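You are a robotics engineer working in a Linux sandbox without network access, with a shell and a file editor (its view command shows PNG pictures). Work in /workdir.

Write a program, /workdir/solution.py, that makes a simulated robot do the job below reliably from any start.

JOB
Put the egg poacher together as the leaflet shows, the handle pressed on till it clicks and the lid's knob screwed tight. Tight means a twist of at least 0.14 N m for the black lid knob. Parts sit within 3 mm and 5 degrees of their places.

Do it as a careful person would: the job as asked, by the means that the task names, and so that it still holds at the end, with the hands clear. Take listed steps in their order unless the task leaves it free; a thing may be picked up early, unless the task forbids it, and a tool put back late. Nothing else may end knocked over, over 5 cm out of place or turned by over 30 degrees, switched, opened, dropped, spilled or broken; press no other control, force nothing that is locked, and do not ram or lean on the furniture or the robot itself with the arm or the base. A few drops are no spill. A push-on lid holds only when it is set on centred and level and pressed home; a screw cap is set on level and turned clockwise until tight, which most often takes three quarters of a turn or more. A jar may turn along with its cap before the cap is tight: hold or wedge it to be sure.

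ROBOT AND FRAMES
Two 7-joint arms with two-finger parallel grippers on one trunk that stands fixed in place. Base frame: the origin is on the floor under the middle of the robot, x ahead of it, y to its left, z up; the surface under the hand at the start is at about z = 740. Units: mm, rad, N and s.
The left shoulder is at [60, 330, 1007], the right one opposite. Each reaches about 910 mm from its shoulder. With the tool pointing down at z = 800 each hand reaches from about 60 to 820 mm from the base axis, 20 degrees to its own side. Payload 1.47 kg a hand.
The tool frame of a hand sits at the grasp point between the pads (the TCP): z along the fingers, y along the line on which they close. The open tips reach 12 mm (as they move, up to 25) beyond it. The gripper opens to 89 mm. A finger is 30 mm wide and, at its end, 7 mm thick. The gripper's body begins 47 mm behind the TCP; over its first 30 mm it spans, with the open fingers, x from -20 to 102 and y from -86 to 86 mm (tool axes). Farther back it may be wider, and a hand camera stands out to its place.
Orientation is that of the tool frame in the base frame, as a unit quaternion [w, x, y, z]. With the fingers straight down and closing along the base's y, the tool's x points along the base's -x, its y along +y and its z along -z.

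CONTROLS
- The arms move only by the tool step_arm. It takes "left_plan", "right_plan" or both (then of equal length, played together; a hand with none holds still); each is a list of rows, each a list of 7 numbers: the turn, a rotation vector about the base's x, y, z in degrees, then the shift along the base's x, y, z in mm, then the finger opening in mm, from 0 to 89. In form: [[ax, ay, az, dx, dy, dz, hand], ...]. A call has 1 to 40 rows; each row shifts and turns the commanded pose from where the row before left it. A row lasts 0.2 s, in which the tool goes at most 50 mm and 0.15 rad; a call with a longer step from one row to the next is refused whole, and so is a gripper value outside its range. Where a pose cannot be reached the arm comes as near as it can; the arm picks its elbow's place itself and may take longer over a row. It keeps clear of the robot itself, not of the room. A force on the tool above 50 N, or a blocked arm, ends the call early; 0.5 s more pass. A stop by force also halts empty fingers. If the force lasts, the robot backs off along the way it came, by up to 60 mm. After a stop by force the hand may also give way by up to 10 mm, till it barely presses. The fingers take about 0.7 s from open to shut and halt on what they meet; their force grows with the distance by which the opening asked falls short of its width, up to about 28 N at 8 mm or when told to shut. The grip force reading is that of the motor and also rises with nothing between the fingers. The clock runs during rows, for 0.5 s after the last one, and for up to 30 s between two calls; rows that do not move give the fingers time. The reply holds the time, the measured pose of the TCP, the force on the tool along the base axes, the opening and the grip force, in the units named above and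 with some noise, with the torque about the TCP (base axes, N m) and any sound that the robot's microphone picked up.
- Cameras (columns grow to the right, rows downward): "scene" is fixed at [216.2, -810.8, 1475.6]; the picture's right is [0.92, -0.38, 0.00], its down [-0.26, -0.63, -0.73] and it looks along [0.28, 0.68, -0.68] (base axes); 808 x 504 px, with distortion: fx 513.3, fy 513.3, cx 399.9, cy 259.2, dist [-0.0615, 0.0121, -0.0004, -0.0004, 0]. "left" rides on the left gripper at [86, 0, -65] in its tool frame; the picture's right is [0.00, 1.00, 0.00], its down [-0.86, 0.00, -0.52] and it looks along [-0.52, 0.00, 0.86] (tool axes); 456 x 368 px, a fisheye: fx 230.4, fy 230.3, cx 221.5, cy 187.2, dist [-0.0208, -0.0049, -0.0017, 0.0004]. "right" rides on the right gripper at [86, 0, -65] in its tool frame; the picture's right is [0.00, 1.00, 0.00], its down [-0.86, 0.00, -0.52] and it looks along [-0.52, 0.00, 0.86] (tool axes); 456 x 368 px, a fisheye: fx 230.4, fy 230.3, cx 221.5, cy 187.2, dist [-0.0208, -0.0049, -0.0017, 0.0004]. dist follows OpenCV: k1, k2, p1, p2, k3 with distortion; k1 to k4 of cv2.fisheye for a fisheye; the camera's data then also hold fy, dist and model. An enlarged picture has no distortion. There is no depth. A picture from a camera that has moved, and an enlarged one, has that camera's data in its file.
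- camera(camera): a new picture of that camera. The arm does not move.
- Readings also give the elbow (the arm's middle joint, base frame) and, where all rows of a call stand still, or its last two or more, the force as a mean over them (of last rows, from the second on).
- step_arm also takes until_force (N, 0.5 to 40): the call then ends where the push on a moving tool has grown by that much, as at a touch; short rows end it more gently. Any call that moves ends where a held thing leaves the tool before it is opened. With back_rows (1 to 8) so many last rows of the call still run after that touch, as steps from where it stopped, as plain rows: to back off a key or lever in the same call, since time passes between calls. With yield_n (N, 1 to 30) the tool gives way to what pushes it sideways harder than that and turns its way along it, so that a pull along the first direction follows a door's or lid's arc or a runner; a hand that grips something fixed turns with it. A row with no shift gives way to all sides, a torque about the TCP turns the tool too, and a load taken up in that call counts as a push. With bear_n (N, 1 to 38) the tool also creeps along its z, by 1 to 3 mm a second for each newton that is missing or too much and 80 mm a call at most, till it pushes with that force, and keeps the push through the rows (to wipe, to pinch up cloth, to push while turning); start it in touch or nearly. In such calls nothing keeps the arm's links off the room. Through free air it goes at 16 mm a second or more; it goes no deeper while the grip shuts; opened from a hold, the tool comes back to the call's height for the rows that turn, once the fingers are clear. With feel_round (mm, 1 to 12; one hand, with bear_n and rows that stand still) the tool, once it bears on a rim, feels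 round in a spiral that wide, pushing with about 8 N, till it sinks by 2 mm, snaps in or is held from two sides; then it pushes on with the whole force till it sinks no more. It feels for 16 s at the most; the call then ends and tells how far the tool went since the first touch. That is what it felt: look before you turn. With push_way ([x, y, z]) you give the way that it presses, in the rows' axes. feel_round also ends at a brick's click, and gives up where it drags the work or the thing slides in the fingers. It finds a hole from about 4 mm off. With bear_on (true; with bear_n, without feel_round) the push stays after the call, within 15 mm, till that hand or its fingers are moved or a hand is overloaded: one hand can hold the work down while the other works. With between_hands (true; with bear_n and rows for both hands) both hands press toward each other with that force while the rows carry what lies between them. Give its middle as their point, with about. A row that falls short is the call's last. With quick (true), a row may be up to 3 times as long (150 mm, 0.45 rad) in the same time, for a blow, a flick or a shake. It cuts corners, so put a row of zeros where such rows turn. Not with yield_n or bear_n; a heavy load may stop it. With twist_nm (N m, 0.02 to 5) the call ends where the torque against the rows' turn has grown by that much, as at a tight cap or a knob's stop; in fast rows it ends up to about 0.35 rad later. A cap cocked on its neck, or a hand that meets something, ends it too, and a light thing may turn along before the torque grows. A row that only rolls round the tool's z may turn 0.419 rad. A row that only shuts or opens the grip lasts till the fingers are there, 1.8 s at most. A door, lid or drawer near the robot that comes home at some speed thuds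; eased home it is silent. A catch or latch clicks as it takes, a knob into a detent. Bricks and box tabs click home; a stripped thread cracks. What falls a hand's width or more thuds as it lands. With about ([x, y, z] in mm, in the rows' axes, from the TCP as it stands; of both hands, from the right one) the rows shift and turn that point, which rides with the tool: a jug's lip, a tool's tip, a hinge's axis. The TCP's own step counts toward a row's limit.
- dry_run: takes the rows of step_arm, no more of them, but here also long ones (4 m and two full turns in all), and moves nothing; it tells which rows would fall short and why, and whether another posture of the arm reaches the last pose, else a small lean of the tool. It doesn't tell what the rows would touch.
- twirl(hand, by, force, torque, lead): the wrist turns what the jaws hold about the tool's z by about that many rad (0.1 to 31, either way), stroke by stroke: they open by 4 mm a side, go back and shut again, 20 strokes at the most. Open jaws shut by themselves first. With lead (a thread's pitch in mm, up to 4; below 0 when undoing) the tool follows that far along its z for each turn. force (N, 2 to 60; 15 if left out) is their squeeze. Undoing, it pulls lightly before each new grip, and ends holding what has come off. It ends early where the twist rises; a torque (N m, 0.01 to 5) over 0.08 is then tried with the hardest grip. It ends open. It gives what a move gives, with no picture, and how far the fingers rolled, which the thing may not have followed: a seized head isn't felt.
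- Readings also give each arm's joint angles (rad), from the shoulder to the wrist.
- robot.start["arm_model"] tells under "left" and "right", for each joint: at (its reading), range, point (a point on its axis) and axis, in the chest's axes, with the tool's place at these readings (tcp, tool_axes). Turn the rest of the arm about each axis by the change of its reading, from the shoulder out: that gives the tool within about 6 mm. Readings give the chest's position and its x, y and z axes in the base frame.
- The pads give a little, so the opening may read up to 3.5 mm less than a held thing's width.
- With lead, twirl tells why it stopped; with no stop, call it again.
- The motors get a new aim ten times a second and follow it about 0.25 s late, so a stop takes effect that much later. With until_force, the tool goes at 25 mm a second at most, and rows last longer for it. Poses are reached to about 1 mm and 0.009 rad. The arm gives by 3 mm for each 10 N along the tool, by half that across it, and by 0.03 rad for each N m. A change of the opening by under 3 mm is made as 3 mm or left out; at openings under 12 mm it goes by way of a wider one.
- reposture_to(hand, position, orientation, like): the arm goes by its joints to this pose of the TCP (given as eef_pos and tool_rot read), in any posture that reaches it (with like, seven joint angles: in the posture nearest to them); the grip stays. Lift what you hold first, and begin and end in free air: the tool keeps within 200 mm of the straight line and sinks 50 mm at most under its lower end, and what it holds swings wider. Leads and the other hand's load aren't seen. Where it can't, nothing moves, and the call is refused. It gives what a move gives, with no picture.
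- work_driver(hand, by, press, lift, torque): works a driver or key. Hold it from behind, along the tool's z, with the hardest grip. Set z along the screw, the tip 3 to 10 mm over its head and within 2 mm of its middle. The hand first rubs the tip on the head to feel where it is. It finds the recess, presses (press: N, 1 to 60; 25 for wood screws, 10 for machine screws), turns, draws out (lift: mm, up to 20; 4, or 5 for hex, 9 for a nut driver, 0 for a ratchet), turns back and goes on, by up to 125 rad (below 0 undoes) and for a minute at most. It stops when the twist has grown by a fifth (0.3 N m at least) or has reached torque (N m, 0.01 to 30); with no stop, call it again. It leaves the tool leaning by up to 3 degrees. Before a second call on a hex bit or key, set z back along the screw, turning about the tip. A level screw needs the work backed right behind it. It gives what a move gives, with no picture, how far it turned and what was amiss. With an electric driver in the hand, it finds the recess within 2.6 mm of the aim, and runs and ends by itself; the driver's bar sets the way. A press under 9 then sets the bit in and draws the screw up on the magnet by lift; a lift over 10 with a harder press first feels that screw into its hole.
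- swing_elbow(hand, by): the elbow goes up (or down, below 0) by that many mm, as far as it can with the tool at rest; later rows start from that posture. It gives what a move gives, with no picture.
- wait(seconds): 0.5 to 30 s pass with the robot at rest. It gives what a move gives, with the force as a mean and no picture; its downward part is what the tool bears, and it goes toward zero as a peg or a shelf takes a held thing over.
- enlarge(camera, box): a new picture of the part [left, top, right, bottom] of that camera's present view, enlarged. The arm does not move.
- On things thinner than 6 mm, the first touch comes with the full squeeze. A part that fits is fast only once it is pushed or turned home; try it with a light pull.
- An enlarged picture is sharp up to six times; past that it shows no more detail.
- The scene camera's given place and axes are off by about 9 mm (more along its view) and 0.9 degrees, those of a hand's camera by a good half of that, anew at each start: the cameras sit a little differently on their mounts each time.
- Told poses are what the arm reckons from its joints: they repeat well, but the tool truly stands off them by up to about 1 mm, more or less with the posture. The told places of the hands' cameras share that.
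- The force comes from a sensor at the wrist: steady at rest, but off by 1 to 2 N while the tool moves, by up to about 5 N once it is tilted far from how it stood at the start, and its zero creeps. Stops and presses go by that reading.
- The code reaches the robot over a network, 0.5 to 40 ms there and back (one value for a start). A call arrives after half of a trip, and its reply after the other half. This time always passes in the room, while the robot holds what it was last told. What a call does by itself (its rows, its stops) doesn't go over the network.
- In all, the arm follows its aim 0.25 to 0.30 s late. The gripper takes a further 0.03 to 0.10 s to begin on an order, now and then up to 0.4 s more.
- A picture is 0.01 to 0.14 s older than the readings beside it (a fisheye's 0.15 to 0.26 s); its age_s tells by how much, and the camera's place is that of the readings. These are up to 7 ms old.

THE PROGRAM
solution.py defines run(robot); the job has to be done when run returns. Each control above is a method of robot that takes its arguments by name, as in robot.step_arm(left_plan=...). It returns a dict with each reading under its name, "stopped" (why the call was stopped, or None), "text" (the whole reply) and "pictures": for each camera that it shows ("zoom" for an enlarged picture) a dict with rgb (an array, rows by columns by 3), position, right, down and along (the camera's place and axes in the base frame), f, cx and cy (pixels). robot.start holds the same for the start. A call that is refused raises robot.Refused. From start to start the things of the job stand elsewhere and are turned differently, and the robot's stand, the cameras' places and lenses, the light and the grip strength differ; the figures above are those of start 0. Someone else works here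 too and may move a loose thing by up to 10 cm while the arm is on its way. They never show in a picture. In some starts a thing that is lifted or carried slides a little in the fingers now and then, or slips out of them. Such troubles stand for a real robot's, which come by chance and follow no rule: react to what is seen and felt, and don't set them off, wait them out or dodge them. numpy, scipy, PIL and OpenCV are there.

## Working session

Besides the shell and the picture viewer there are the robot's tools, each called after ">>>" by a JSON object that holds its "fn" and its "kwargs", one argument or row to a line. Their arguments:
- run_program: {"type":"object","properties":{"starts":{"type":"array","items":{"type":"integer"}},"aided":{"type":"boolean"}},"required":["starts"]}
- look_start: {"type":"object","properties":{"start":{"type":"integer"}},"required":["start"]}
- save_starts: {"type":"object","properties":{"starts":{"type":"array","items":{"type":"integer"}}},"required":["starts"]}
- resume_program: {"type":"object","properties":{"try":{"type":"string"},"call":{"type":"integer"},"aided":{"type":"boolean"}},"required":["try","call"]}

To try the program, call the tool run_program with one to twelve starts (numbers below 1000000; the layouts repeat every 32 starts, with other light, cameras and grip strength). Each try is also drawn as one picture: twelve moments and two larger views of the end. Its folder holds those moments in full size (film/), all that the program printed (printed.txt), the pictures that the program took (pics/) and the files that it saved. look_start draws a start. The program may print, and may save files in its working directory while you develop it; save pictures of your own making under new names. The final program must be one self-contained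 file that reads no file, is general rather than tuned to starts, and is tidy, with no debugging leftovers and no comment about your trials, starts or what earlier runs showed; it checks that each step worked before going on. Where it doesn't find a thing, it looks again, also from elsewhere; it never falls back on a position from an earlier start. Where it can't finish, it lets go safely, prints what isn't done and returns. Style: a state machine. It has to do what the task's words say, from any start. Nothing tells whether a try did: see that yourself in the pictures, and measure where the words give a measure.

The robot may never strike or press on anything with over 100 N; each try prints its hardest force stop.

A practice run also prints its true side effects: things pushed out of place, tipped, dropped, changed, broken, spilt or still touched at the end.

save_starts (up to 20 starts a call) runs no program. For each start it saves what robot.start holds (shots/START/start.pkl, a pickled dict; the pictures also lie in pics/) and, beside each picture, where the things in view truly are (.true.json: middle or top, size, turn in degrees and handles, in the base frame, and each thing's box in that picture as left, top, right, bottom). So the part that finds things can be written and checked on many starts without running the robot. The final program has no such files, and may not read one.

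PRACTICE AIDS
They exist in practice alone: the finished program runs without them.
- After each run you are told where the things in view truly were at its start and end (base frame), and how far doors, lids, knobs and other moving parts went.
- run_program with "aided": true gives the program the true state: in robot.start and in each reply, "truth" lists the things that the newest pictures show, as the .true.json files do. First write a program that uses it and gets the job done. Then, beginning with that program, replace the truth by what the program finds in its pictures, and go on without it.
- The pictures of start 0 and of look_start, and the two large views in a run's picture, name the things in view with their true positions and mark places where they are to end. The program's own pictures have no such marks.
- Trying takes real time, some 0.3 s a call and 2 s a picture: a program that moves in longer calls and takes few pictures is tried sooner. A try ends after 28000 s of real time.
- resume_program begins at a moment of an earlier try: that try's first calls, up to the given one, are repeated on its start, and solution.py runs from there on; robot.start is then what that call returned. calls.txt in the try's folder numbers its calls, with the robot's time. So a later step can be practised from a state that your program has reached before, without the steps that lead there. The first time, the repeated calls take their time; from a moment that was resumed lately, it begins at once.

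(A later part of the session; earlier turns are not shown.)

```bash
cd /workdir && cat src/c_hand.py src/d_scene.py src/e_job.py dev/build.sh dev/suffix.py dev/load.py dev/layouts.py
```

```text
# ---------------------------------------------------------------------------------- hands

FINGERS_DOWN = np.diag([1.0, -1.0, -1.0, 1.0])
EYE_IN_TOOL = np.array([86.0, 0.0, -65.0])
WRIST_BEHIND_TCP, WRIST_OFFSET = 247, 76
LONGEST_STRETCH, WIDEST_TWIST = 640, 162
ROW_TURN = 8.0


def tool_pose(position, facing, pitch=0):
    """Fingers down, the camera on the side of `facing`; pitch swings the fingers to that side."""
    return upright(*position, facing) @ FINGERS_DOWN @ pose_of(turn=(0, pitch, 0))


class Hand:
    """One arm with its gripper and camera."""

    def __init__(self, robot, name, readings):
        self.robot, self.name, self.readings = robot, name, readings
        self.side = 1 if name == "left" else -1
        self.shoulder = np.array([60, 330 * self.side, 1007])
        self.camera = Camera()
        self.table_z = TABLE_Z
        self.asked_opening = 89
        self.load = None        # the part in the fingers
        self.held = None        # its pose in the tool frame

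    def read(self, key):
        return np.array(self.readings[f"{self.name}_{key}"], float)

    @property
    def pose(self):
        w, x, y, z = self.read("tool_rot")
        pose = pose_of(self.read("eef_pos"))
        pose[:3, :3] = Rotation.from_quat([x, y, z, w]).as_matrix()
        return pose

    @property
    def opening(self):
        return float(self.read("opening"))

    # What the arm can reach.

    def wrist(self, tool):
        return tool[:3, 3] - WRIST_BEHIND_TCP * tool[:3, 2]

    def stretch(self, tool):
        """How far the arm has to stretch from the shoulder to the wrist."""
        way = self.wrist(tool) - self.shoulder
        along = way @ tool[:3, 2]
        return np.hypot(along, np.linalg.norm(way - along * tool[:3, 2]) - WRIST_OFFSET)

    def split(self, tool):
        """Position, lean and twist. The twist is zero midway between the last joint's stops."""
        axis = np.cross([0, 0, -1], tool[:3, 2])
        lean = axis / (np.linalg.norm(axis) + 1e-12) * tilt_of(tool)
        facing = yaw_of(pose_of(turn=-lean) @ tool)
        return np.array([*tool[:3, 3], *lean, wrap(facing - bearing(self.wrist(tool) - self.shoulder))])

    def join(self, values):
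        leaning = pose_of(values[:3], values[3:6])
        azimuth = bearing(self.wrist(leaning @ FINGERS_DOWN) - self.shoulder)
        return leaning @ upright(yaw=azimuth + values[6]) @ FINGERS_DOWN

    def twist(self, tool):
        return self.split(tool)[6]

    def strain(self, tool):
        """The cost of a pose: zero at ease, infinite out of reach."""
        stretch, twist = self.stretch(tool), abs(self.twist(tool))
        if not 230 < stretch < LONGEST_STRETCH or twist > WIDEST_TWIST:
            return np.inf
        return max(0, stretch - 605) / 10 + max(0, twist - 120) / 15

    # Moves.

    def path(self, goals, speed):
        """The poses, one for each row, on straight legs through the goals."""
        here, poses = self.split(self.pose), []
        last_joint = self.side * np.degrees(self.read("joint angles")[6])
        here[6] = last_joint + wrap(here[6] - last_joint)
        for goal in goals:
            there = self.split(goal)
            there[6] = min(there[6], there[6] - 360, there[6] + 360,
                           key=lambda twist: abs(twist - here[6]) + 100 * max(0, abs(twist) - 172))
            count = max(1, int(np.ceil(np.linalg.norm(there[:3] - here[:3]) / speed)))
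            while True:
                leg = [self.join(values) for values in np.linspace(here, there, count + 1)]
                widest = max(apart(a, b)[1] for a, b in zip(leg, leg[1:]))
                if widest <= ROW_TURN:
                    break
                count = max(count + 1, int(count * widest / ROW_TURN))
            poses += leg[1:]
            here = there
        return poses

    def play(self, rows, **options):
        """Runs rows of turn and shift. True if a touch or twist that was asked for ended them."""
        rows = [[*map(float, row), float(self.asked_opening)] for row in rows]
        for first in range(0, len(rows), 40):
            reply = self.robot.step_arm(**{f"{self.name}_plan": rows[first:first + 40]}, **options)
            self.readings.update(reply)
            stop = reply["stopped"]
            if stop and "asked" not in stop:
                raise Trouble(stop)
            if stop:
                return True
        return False

    def follow(self, poses, rest=0, **options):
        poses = [self.pose, *poses]
        rows = [[*turn_between(a, b), *(b[:3, 3] - a[:3, 3])] for a, b in zip(poses, poses[1:])]
        return self.play(rows + [[0] * 6] * rest, **options)

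    def move(self, *goals, speed=35):
        """Moves through free air and comes to rest."""
        for _ in range(2):
            self.follow(self.path(goals, speed), rest=2)
            distance, angle = apart(self.pose, goals[-1])
            if distance < 2.5 and angle < 1.5:
                return
            goals = goals[-1:]
        raise Trouble(f"the {self.name} hand did not get to its goal")

    def feel(self, goal, speed, force):
        """Moves toward the goal till it meets something. True if it did."""
        return self.follow(self.path([goal], speed), until_force=force)

    def grip(self, opening):
        self.asked_opening = opening
        self.play([[0] * 6] * (1 if abs(opening - self.opening) > 1 else 2))

    def force(self):
        """The force on the tool, as a mean over a moment at rest."""
        self.play([[0] * 6] * 3)
        return self.read("mean force")

    # Pictures.

    def view(self, picture):
        return View(picture, self.camera, self.pose, self.opening)

    def look(self, points=None, margin=0):
        """A new picture; an enlarged one if the points with their margin fill a part of the view."""
        if points is not None:
            wide = self.view(self.lens())
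            pixels = wide.pixels(points)
            pixels = pixels[(abs(pixels - wide.centre) < wide.centre).all(1)]
            pad = 6 + margin * wide.focal[0] / np.linalg.norm(points - wide.eye, axis=1).min()
            if len(pixels) and np.ptp(pixels, axis=0).max() + 2 * pad < 290:
                half = max(38, np.ptp(pixels, axis=0).max() / 2 + pad)
                middle = (pixels.min(0) + pixels.max(0)) / 2
                limit = np.array(wide.clear.shape[::-1]) - 1
                box = [*np.maximum(middle - half, 0), *np.minimum(middle + half, limit)]
                reply = self.robot.enlarge(camera=self.name, box=[int(edge) for edge in box])
                return self.view(reply["pictures"]["zoom"])
        return self.view(self.robot.camera(camera=self.name)["pictures"][self.name])

    def lens(self):
        """A picture like the first one, with the camera's place of now."""
        first = self.robot.start["pictures"][self.name]
        right, down, along = [0, 1, 0], [-0.856, 0, -0.517], [-0.517, 0, 0.856]
        turn = self.pose[:3, :3]
        return {**first, "position": apply(self.pose, EYE_IN_TOOL),
                "right": turn @ right, "down": turn @ down, "along": turn @ along}


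# ---------------------------------------------------------------------------------- scene

@dataclass(eq=False)
class Part:
    kind: Kind
    pose: np.ndarray

    @property
    def points(self):
        return apply(self.pose, np.vstack([solid.points for solid in self.kind.solids]))

    @property
    def middle(self):
        return self.points.min(0) / 2 + self.points.max(0) / 2

    def blocks(self):
        return [(*apply(self.pose, [(start, 0, top), (end, 0, top)]), radius)
                for start, end, radius, top in self.kind.blocks]


def beside(points, block):
    """The level distance from each point to a block's side."""
    start, end, radius = block
    way, offsets = (end - start)[:2], points[:, :2] - start[:2]
    share = np.clip(offsets @ way / max(way @ way, 1e-9), 0, 1)
    return np.linalg.norm(offsets - share[:, None] * way, axis=1) - radius


class Scene:
    """Where things are believed to be."""

    def __init__(self):
        self.corners = None     # of the table
        self.leaflet = None
        self.pan = None
        self.loose = []
        self.seated = []        # parts on the pan, posed in the pan's frame

    def assembly(self):
        if self.pan is None:
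            return []
        return [self.pan] + [Part(part.kind, self.pan.pose @ part.pose) for part in self.seated]

    def parts(self, but=None):
        return [part for part in self.assembly() + self.loose if part is not but]

    def of(self, kind):
        return [part for part in self.loose if part.kind is kind]

    def count(self, kind):
        return sum(part.kind is kind for part in self.seated)

    def top(self, but=None):
        """The height of the highest part."""
        return max([block[0][2] for part in self.parts(but) for block in part.blocks()], default=TABLE_Z)

    def inside_table(self, points):
        middle = self.corners.mean(0)
        sides = self.corners[1:3] - self.corners[0:2]
        lengths = np.linalg.norm(sides, axis=1)
        return (lengths / 2 - abs((points[:, :2] - middle) @ sides.T / lengths)).min(1)

    def from_leaflet(self, points):
        if self.leaflet is None:
            return np.full(len(points), np.inf)
        x, y, z = apply(inverse(self.leaflet), points).T
        c, s = heading(LEAFLET_LEAN)
        return np.max([abs(y) - LEAFLET_HALF, z * s - x * c, -x, z - LEAFLET_TOP], axis=0)

    def clearance(self, points, parts=()):
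        """How far the points stay from the parts, the leaflet and walls at the table's edges."""
        gaps = [self.inside_table(points) + 20, self.from_leaflet(points) - 6]
        gaps += [np.maximum(beside(points, block), points[:, 2] - block[0][2])
                 for part in parts for block in part.blocks()]
        return np.min(gaps)


# ------------------------------------------------------------------------------------ job

WANTED = {PAN.name: 1, LID.name: 1, RACK.name: 1, HANDLE.name: 1, CUP.name: 4, KNOB.name: 1}


class Job:
    def __init__(self, robot):
        self.robot = robot
        readings = dict(robot.start)
        self.hands = [Hand(robot, name, readings) for name in ("left", "right")]
        self.scene = Scene()

    def park(self, hand):
        hand.move(hand.join([300, 340 * hand.side, 1010, 0, 0, 0, 0]))

    def survey_poses(self, hand):
        side = hand.side
        return [tool_pose((430, 190 * side, 1060), 180, -20),
                tool_pose((420, 370 * side, 1060), 180 + 30 * side, -15),
                tool_pose((630, 400 * side, 1010), 7 * side, 20),
                tool_pose((630, 130 * side, 1010), -20 * side, 20)]

    def calibration_poses(self, hand, part):
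        for twist, spot, pitch in ((-135, (10, 25, 170), 0), (-45, (30, -40, 170), 0), (0, (30, 0, 170), 35),
                                   (0, (110, 0, 260), 0), (45, (40, 40, 180), 0), (135, (10, -25, 170), 0)):
            facing = bearing(part.pose[:3, 3] - hand.shoulder) + twist * hand.side
            yield tool_pose(part.pose[:3, 3], facing, pitch) @ pose_of(-np.array(spot))


def run(robot):
    job = Job(robot)
    views = [hand.view(robot.start["pictures"][hand.name]) for hand in job.hands]
    for hand in job.hands:
        hand.move(job.survey_poses(hand)[0])
        views.append(hand.look())
    table = TableMap(views, TABLE_Z)
    table.find_leaflet()
    found = {kind.name: table.find(kind) for kind in (PAN, LID, RACK)}
    job.park(job.hands[1])
    for hand, kind in zip(job.hands, (LID, RACK)):
        part = Part(kind, found[kind.name])
        views = []
        for pose in job.calibration_poses(hand, part):
            hand.move(pose)
            views.append(hand.look(part.points, 18))
        hand.look()
        pose, quality = calibrate(views, kind, part.pose)
        print(hand.name, pose[:3, 3].round(2), round(quality, 2), hand.camera.mount[:3, 3].round(2), turn_between(np.eye(4), hand.camera.mount).round(2))
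        for pose in job.survey_poses(hand):
            hand.move(pose)
            hand.look()
            print(hand.read("elbow"), hand.read("joint angles"), round(hand.twist(hand.pose)))
        job.park(hand)
#!/bin/bash
# build.sh [extra files...]: solution.py = src + dev recorder + extras;  build.sh final: src only
cd /workdir
if [ "$1" = final ]; then cat src/*.py > solution.py; else cat src/*.py dev/suffix.py "$@" > solution.py; fi
python3 -m py_compile solution.py && wc -l solution.py


# ======================= development only: recorder =======================
import pickle as _pickle, traceback as _tb, time as _time
_run = run
class _Rec:
    def __init__(s, robot):
        s._r = robot; s.start = robot.start; s.Refused = robot.Refused; s.log = [('start', {}, s._strip(robot.start))]
    def _strip(s, reply):
        d = dict(reply)
        if d.get('pictures'):
            d['pictures'] = {k: {**v, 'rgb': cv2.imencode('.png', np.ascontiguousarray(v['rgb']))[1]} for k, v in d['pictures'].items()}
        return d
    def __getattr__(s, name):
        def call(**k):
            try: r = getattr(s._r, name)(**k)
            except s._r.Refused as e:
                s.log.append((name, k, {'refused': str(e)})); raise
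            s.log.append((name, k, s._strip(r)))
            if r.get('stopped') and 'asked' not in r['stopped'] or r.get('heard'): print('   #', len(s.log) - 1, name, 'STOP' if r.get('stopped') else '', r.get('stopped') or '', r.get('heard') or '')
            return r
        return call
def run(robot):
    global REC
    REC = _Rec(robot); t0 = _time.process_time()
    try: _run(REC)
    except Exception: _tb.print_exc()
    finally:
        print('calls', len(REC.log), 'cpu', round(_time.process_time() - t0)); _pickle.dump(REC.log, open('log.pkl', 'wb'))
import glob,types,sys
def load(upto='z'):
    src=''.join(open(f).read() for f in sorted(glob.glob('/workdir/src/*.py')) if f.split('/')[-1][0]<=upto)
    open('/tmp/core_mod.py','w').write(src); sys.path.insert(0,'/tmp')
    import importlib, core_mod; return importlib.reload(core_mod)
import pickle,cv2,numpy as np
def readlog(run):
    log=pickle.load(open(f'/workdir/runs/{run}/log.pkl','rb'))
    for _,_,r in log:
        for p in (r.get('pictures') or {}).values(): p['rgb']=cv2.imdecode(p['rgb'],1)
    return log
def views(C,log,cams=None):
    """list of (call, hand, View, truth)"""
    from scipy.spatial.transform import Rotation
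    cams=cams or {h:C.Camera() for h in('left','right')}; out=[]; rd=None
    for i,(name,k,r) in enumerate(log):
        if 'left_eef_pos' in r: rd=r
        for key,p in (r.get('pictures') or {}).items():
            h=k.get('camera',key)
            if h=='scene': continue
            q=rd[h+'_tool_rot']; T=C.pose_of(rd[h+'_eef_pos']); T[:3,:3]=Rotation.from_quat([*q[1:],q[0]]).as_matrix()
            v=C.View(p,cams[h],T,rd[h+'_opening']); v.rgb=p['rgb']; v.call=i; v.hand=h; v.truth=r.get('truth'); out.append(v)
    return out
def tile(ims,cols,path='/tmp/m.png',scale=1):
    ims=[cv2.resize(i,None,fx=scale,fy=scale,interpolation=cv2.INTER_AREA) if scale!=1 else i for i in ims]
    h=max(i.shape[0] for i in ims); w=max(i.shape[1] for i in ims); M=np.zeros((h*-(-len(ims)//cols),w*cols,3),np.uint8)
    for k,i in enumerate(ims): M[k//cols*h:k//cols*h+i.shape[0],k%cols*w:k%cols*w+i.shape[1]]=i
    cv2.imwrite(path,M)
def mapimg(M,z=10): return (np.dstack([M.layer('steel',z),M.layer('bare',z)*.6,M.layer('dark',z)])[::-1,::-1]*255).astype(np.uint8)
def draw(C,v,items=(),reach=.8,label=''):
    im=(255*(v.rgb[...,::-1]/255)**.75).astype(np.uint8).copy()
    cs=cv2.findContours(v.clear,cv2.RETR_LIST,cv2.CHAIN_APPROX_NONE)[0]; cv2.drawContours(im,cs,-1,(255,128,0),1)
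    for solids,pose in items:
        e=C.Edges(v,solids,pose,reach); off,found=e.peaks(); ok=found&(abs(off)<.35+.8/e.scale)
        for p,o in zip(e.pixels,ok): cv2.circle(im,(int(round(p[0]*8)),int(round(p[1]*8))),8,(0,255,255) if o else (0,0,255),-1,cv2.LINE_AA,3)
    im=im[::-1,::-1].copy(); cv2.putText(im,f'{v.call} {v.hand} {label}',(3,14),0,.5,(255,255,0),1); return im
import json,glob,numpy as np,cv2
def things(s):
    out=[]
    for c in('scene','left','right'):
        for t in json.load(open(f'/workdir/shots/{s}/pics/000_{c}.true.json'))['things']:
            if not any(t['name']==o['name'] and np.allclose(t['centre'],o['centre'],atol=2) for o in out): out.append(t)
    return out
if __name__=='__main__':
    ims=[]
    for s in range(16):
        im=np.full((300,480,3),255,np.uint8); k=.33
        px=lambda x,y:(int(240-y*k),int(330-x*k))
        for sy in(330,-330): cv2.circle(im,px(60,sy),int(700*k),(200,200,200),1)
        T=things(s)
        for t in T:
            x,y,_=t['centre']; a=np.radians(t['yaw']); u=np.array([np.cos(a),np.sin(a)]); n=t['name']
            if 'poaching pan' in n:
                c=np.array([x,y])-23.5*u; cv2.circle(im,px(*c),int(101*k),(0,0,0),2); cv2.line(im,px(*(c+101*u)),px(*(c+148*u)),(0,0,0),5); cv2.line(im,px(*(c+112*u)),px(*(c+286*u)),(200,150,150),1)
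            elif 'rack' in n: cv2.circle(im,px(x,y),int(95*k),(255,0,0),1)
            elif 'cup' in n: cv2.circle(im,px(x,y),int(36*k),(0,0,255),1); cv2.line(im,px(x,y),px(*(np.array([x,y])+45*u)),(0,0,255),2)
            elif 'poacher lid' in n: cv2.circle(im,px(x,y),int(102*k),(0,160,0),1)
            elif 'knob' in n: cv2.circle(im,px(x,y),int(19*k),(0,0,0),-1)
            elif 'handle' in n: c=np.array([x,y]); cv2.line(im,px(*(c-87*u)),px(*(c+87*u)),(0,0,0),4); cv2.circle(im,px(*(c-69*u)),6,(0,0,255),-1)
            else: print(s,t)
        cv2.putText(im,f'{s} n={len(T)}',(4,16),0,.6,(0,0,0),1); cv2.rectangle(im,(0,0),(479,299),(0,0,0),1); ims.append(im)
    cv2.imwrite('/tmp/lay.png',np.vstack([np.hstack(ims[i:i+4]) for i in range(0,16,4)]))
```

```bash
cd /workdir && cat dev/t_map.py dev/t_cal.py dev/joints.py dev/xlib.py && ls runs && python3 dev/layouts.py
```

```text
import pickle,time,sys,numpy as np,cv2
from load import load; from layouts import things
from scipy.spatial.transform import Rotation
C=load('b')
def tool(d,h):
    q=d[h+'_tool_rot']; T=C.pose_of(d[h+'_eef_pos']); T[:3,:3]=Rotation.from_quat([*q[1:],q[0]]).as_matrix(); return T
key={'pan':'poaching pan','lid':'poacher lid','rack':'rack','handle':'handle','cup':'poaching cup','knob':'knob'}
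ims=[]
for s in map(int,sys.argv[1:]):
    d=pickle.load(open(f'/workdir/shots/{s}/start.pkl','rb')); t0=time.time()
    vs=[C.View(d['pictures'][h],C.Camera(),tool(d,h),89) for h in('left','right')]
    M=C.TableMap(vs,740); im=np.dstack([M.layer('steel',10),M.layer('bare',10)*.6,M.layer('dark',10)])
    L=M.find_leaflet(); out=f'{s} leaf {None if L is None else (L[:2,3].round(),round(C.yaw_of(L)))} tab {M.corners.round().astype(int).tolist()}\n   '; T=things(s)
    for k in (C.PAN,C.LID,C.RACK,C.HANDLE,C.CUP,C.CUP,C.CUP,C.CUP,C.KNOB):
        p=M.find(k); out+=f' {k.name} {M.last_score:.2f}'
        if p is None: out+=' NONE'; continue
        c=C.apply(p,[{'pan':23.5,'handle':68.7}.get(k.name,0),0,0])[:2]
        t=min([t for t in T if key[k.name] in t['name']],key=lambda t:np.linalg.norm(t['centre'][:2]-c))
        out+=f' d{np.linalg.norm(t["centre"][:2]-c):.0f}'
        if k.name in('pan','rack','handle'): out+=f' a{C.wrap(C.yaw_of(p)-t["yaw"],{"pan":360,"rack":90,"handle":180}[k.name]):.0f}'
        out+=';'
    print(out,f'{time.time()-t0:.1f}s'); ims.append((im[::-1,::-1]*255).astype(np.uint8))
ims+=[ims[0]*0]*(-len(ims)%3)
cv2.imwrite('/tmp/m.png',np.vstack([np.hstack(ims[i:i+3]) for i in range(0,len(ims),3)][:3]))
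from load import *
from layouts import things
import sys
C=load(); np.set_printoptions(precision=2,suppress=True,linewidth=200)
def cal(run,h,vs):
    s=int(run.split('start')[1]); kind=C.LID if h=='left' else C.RACK
    t=[t for t in things(s) if ('poacher lid' if h=='left' else 'rack') in t['name']][0]
    z=[v for v in vs if v.hand==h and v.fisheye is None]
    pose,q=C.calibrate(z,kind,C.upright(t['centre'][0]+5,t['centre'][1]-4,740,t['yaw']+2))
    return z,kind,pose,q
if __name__=='__main__':
    ims=[]
    for run,h in (('017_start5','left'),('017_start12','left'),('017_start4','right')):
        vs=views(C,readlog(run)); z,kind,pose,q=cal(run,h,vs); print(run,pose[:3,3],q)
        ims+=[draw(C,v,[(kind.solids,pose)]) for v in (z[0],z[2],z[3],z[5])]
    tile(ims,4)
from load import *
import sys
C=load(); np.set_printoptions(precision=2,suppress=True,linewidth=200)
log=readlog(sys.argv[1]); h=sys.argv[2]; a,b=(int(sys.argv[3]),int(sys.argv[4])) if len(sys.argv)>3 else (0,9999)
for i,(n,k,r) in enumerate(log):
    if a<=i<=b and (i==0 or h+'_plan' in k or k.get('hand')==h) and 'left_eef_pos' in r:
        H=C.Hand(None,h,r); P=H.pose
        print(i,n[:5],len(k.get(h+'_plan',[])),{q:v for q,v in k.items() if 'plan' not in q and q!='hand'} or '',P[:3,3].round(1),'tw',round(H.twist(P)),'ti',round(C.tilt_of(P)),'st',round(H.stretch(P)),'el',H.read('elbow').round(),H.read('joint angles'),'op',H.opening,'F',H.read('contact_force'),[q for q in r if 'reach' in q or 'short' in q or 'keep' in q] or '',(r['stopped'] or '')[:60])
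import numpy as np, json, cv2
from scipy.spatial.transform import Rotation as Rot
CAM_P=np.array([86.,0,-65]); CAM_R=np.array([[0,1,0],[-.856,0,-.517],[-.517,0,.856]])
def down(yaw, tilt=0.):
    """tool down; yaw 0: camera on the -x side. tilt>0 swings the fingers forward"""
    return (Rot.from_euler('z',yaw,degrees=True)*Rot.from_euler('y',-tilt,degrees=True)).as_matrix()@np.diag([-1.,1,-1])
class X:
    def __init__(s,robot):
        s.r=robot; s.last=robot.start; s.op={h:s.last[h+'_opening'] for h in('left','right')}; s.n=0
    def pose(s,h):
        q=s.last[h+'_tool_rot']
        return np.array(s.last[h+'_eef_pos']),Rot.from_quat([*q[1:],q[0]]).as_matrix()
    def rows(s,h,p,R,op=None,v=40,w=.13):
        p0,R0=s.pose(h)
        if R is None:R=R0
        d=np.array(p)-p0; rv=Rot.from_matrix(R@R0.T).as_rotvec()
        n=int(max(1,np.ceil(np.linalg.norm(d)/v),np.ceil(np.linalg.norm(rv)/w)))
        if op is not None:s.op[h]=op
        return [[*map(float,np.degrees(rv)/n),*map(float,d/n),float(min(89,s.op[h]))]]*n
    def step(s,h,rows,**k):
        while rows:
            s.last=s.r.step_arm(**{h+'_plan':rows[:40]},**k); rows=rows[40:]
        if s.last['stopped']: print('STOP',s.last['stopped'])
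        return s.last
    def go(s,h,p,R=None,op=None,v=40,w=.13,**k):
        r=s.step(h,s.rows(h,p,R,op,v,w),**k)
        q,Q=s.pose(h)
        print('go',h,np.round(p,1),'err',np.round(q-p,1),None if R is None else np.round(np.degrees(Rot.from_matrix(Q@R.T).as_rotvec()),2),'F',r[h+'_contact_force'],'op',r[h+'_opening'],'t',r['time_s'],'pics',list(r['pictures']))
        return r
    def yaw(s,h):
        p,R=s.pose(h); az=s.az(h,p); q7=np.degrees(s.last[h+'_joint angles'][6])
        est=az-180-q7 if h=='right' else az+180+q7
        y=np.degrees(np.arctan2(-R[0,1],R[1,1]))
        return est+(y-est+180)%360-180
    def az(s,h,p): return np.degrees(np.arctan2(p[1]-(330 if h=='left' else -330),p[0]-60))
    def to(s,h,p,yaw,tilt=0,op=None,v=40,still=2):
        p=np.array(p,float); mid=s.az(h,p)+(180 if h=='left' else -180)
        y0=s.yaw(h); c=[yaw+360*k for k in range(-2,3) if abs(yaw+360*k-mid)<195]; y1=min(c,key=lambda y:abs(y-y0)+3*max(0,abs(y-mid)-170))
        p0,R0=s.pose(h); t0=np.degrees(np.arctan2(R0[2,0],-R0[2,2]))*-1
        n=int(max(1,np.ceil(np.linalg.norm(p-p0)/v),np.ceil((abs(y1-y0)+abs(tilt-t0))/7.5)))
        if op is not None:s.op[h]=op
        rows=[];Rp=R0
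        for i in range(1,n+1):
            R=down(y0+(y1-y0)*i/n,t0+(tilt-t0)*i/n)
            rows.append([*map(float,Rot.from_matrix(R@Rp.T).as_rotvec(degrees=True)),*map(float,(p-p0)/n),float(min(89,s.op[h]))]);Rp=R
        rows+=[[0,0,0,0,0,0,float(min(89,s.op[h]))]]*still
        r=s.step(h,rows); q,Q=s.pose(h)
        print('to',h,np.round(p,1),round(y1),'err',np.round(q-p,1),np.round(np.degrees(Rot.from_matrix(Q@R.T).as_rotvec()),2),'F',r[h+'_contact_force'],'op',r[h+'_opening'],'t',r['time_s'],r[h+'_joint angles'])
        return r
    def grip(s,h,op):
        s.op[h]=op
        r=s.step(h,[[0,0,0,0,0,0,op]])
        print('grip',h,op,r[h+'_opening'],r[h+'_grip_force'],r[h+'_contact_force'])
        return r
    def view(s,h,pt,dist,yaw,tilt=0,off=0):
        """put the camera at dist from pt, with pt off degrees above the picture's middle"""
        R=down(yaw,tilt); a=np.radians(off)
        ray=R@(CAM_R[2]*np.cos(a)-CAM_R[1]*np.sin(a))
        return s.to(h,np.array(pt)-dist*ray-R@CAM_P,yaw,tilt)
    def proj(s,h,pt):
        p,R=s.pose(h); c=CAM_R@(R.T@(np.array(pt)-p)-CAM_P)
        k=dict(f=230.4,cx=221.5,cy=187.2,dist=[-0.0208,-0.0049,-0.0017,0.0004])
        rr=np.hypot(c[0],c[1]); th=np.arctan2(rr,c[2]); d=k['dist']
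        td=th*(1+d[0]*th**2+d[1]*th**4+d[2]*th**6+d[3]*th**8)
        return np.array([k['cx']+k['f']*td*c[0]/max(rr,1e-9),k['cy']+k['f']*td*c[1]/max(rr,1e-9)]),np.linalg.norm(c),k['f']
    def zoom(s,h,pt,rad,tag=''):
        uv,d,f=s.proj(h,pt); w=f*np.arctan(rad/d)
        box=[int(max(0,uv[0]-w)),int(max(0,uv[1]-w)),int(min(455,uv[0]+w)),int(min(367,uv[1]+w))]
        r=s.r.enlarge(camera=h,box=box); s.n+=1
        z=r['pictures']['zoom']
        cv2.imwrite(f'z_{tag}.png',z['rgb'][...,::-1])
        p,R=s.pose(h)
        json.dump({**{k:(v.tolist() if hasattr(v,'tolist') else v) for k,v in z.items() if k!='rgb'},'tp':p.tolist(),'tR':R.tolist(),'hand':h,'box':box},open(f'z_{tag}.json','w'))
        return z
def truth(r,name): return [t for t in r['truth'] if name in t['name']]
001_start0
003_start0
004_start0
005_start0
006_start0
007_start0
008_start0
009_start0
010_start0
011_start0
012_start0
013_start0
014_start0
015_start1
016_start0
016_start12
017_start1
017_start10
017_start11
017_start12
017_start13
017_start14
017_start2
017_start4
017_start5
017_start7
017_start8
017_start9
```

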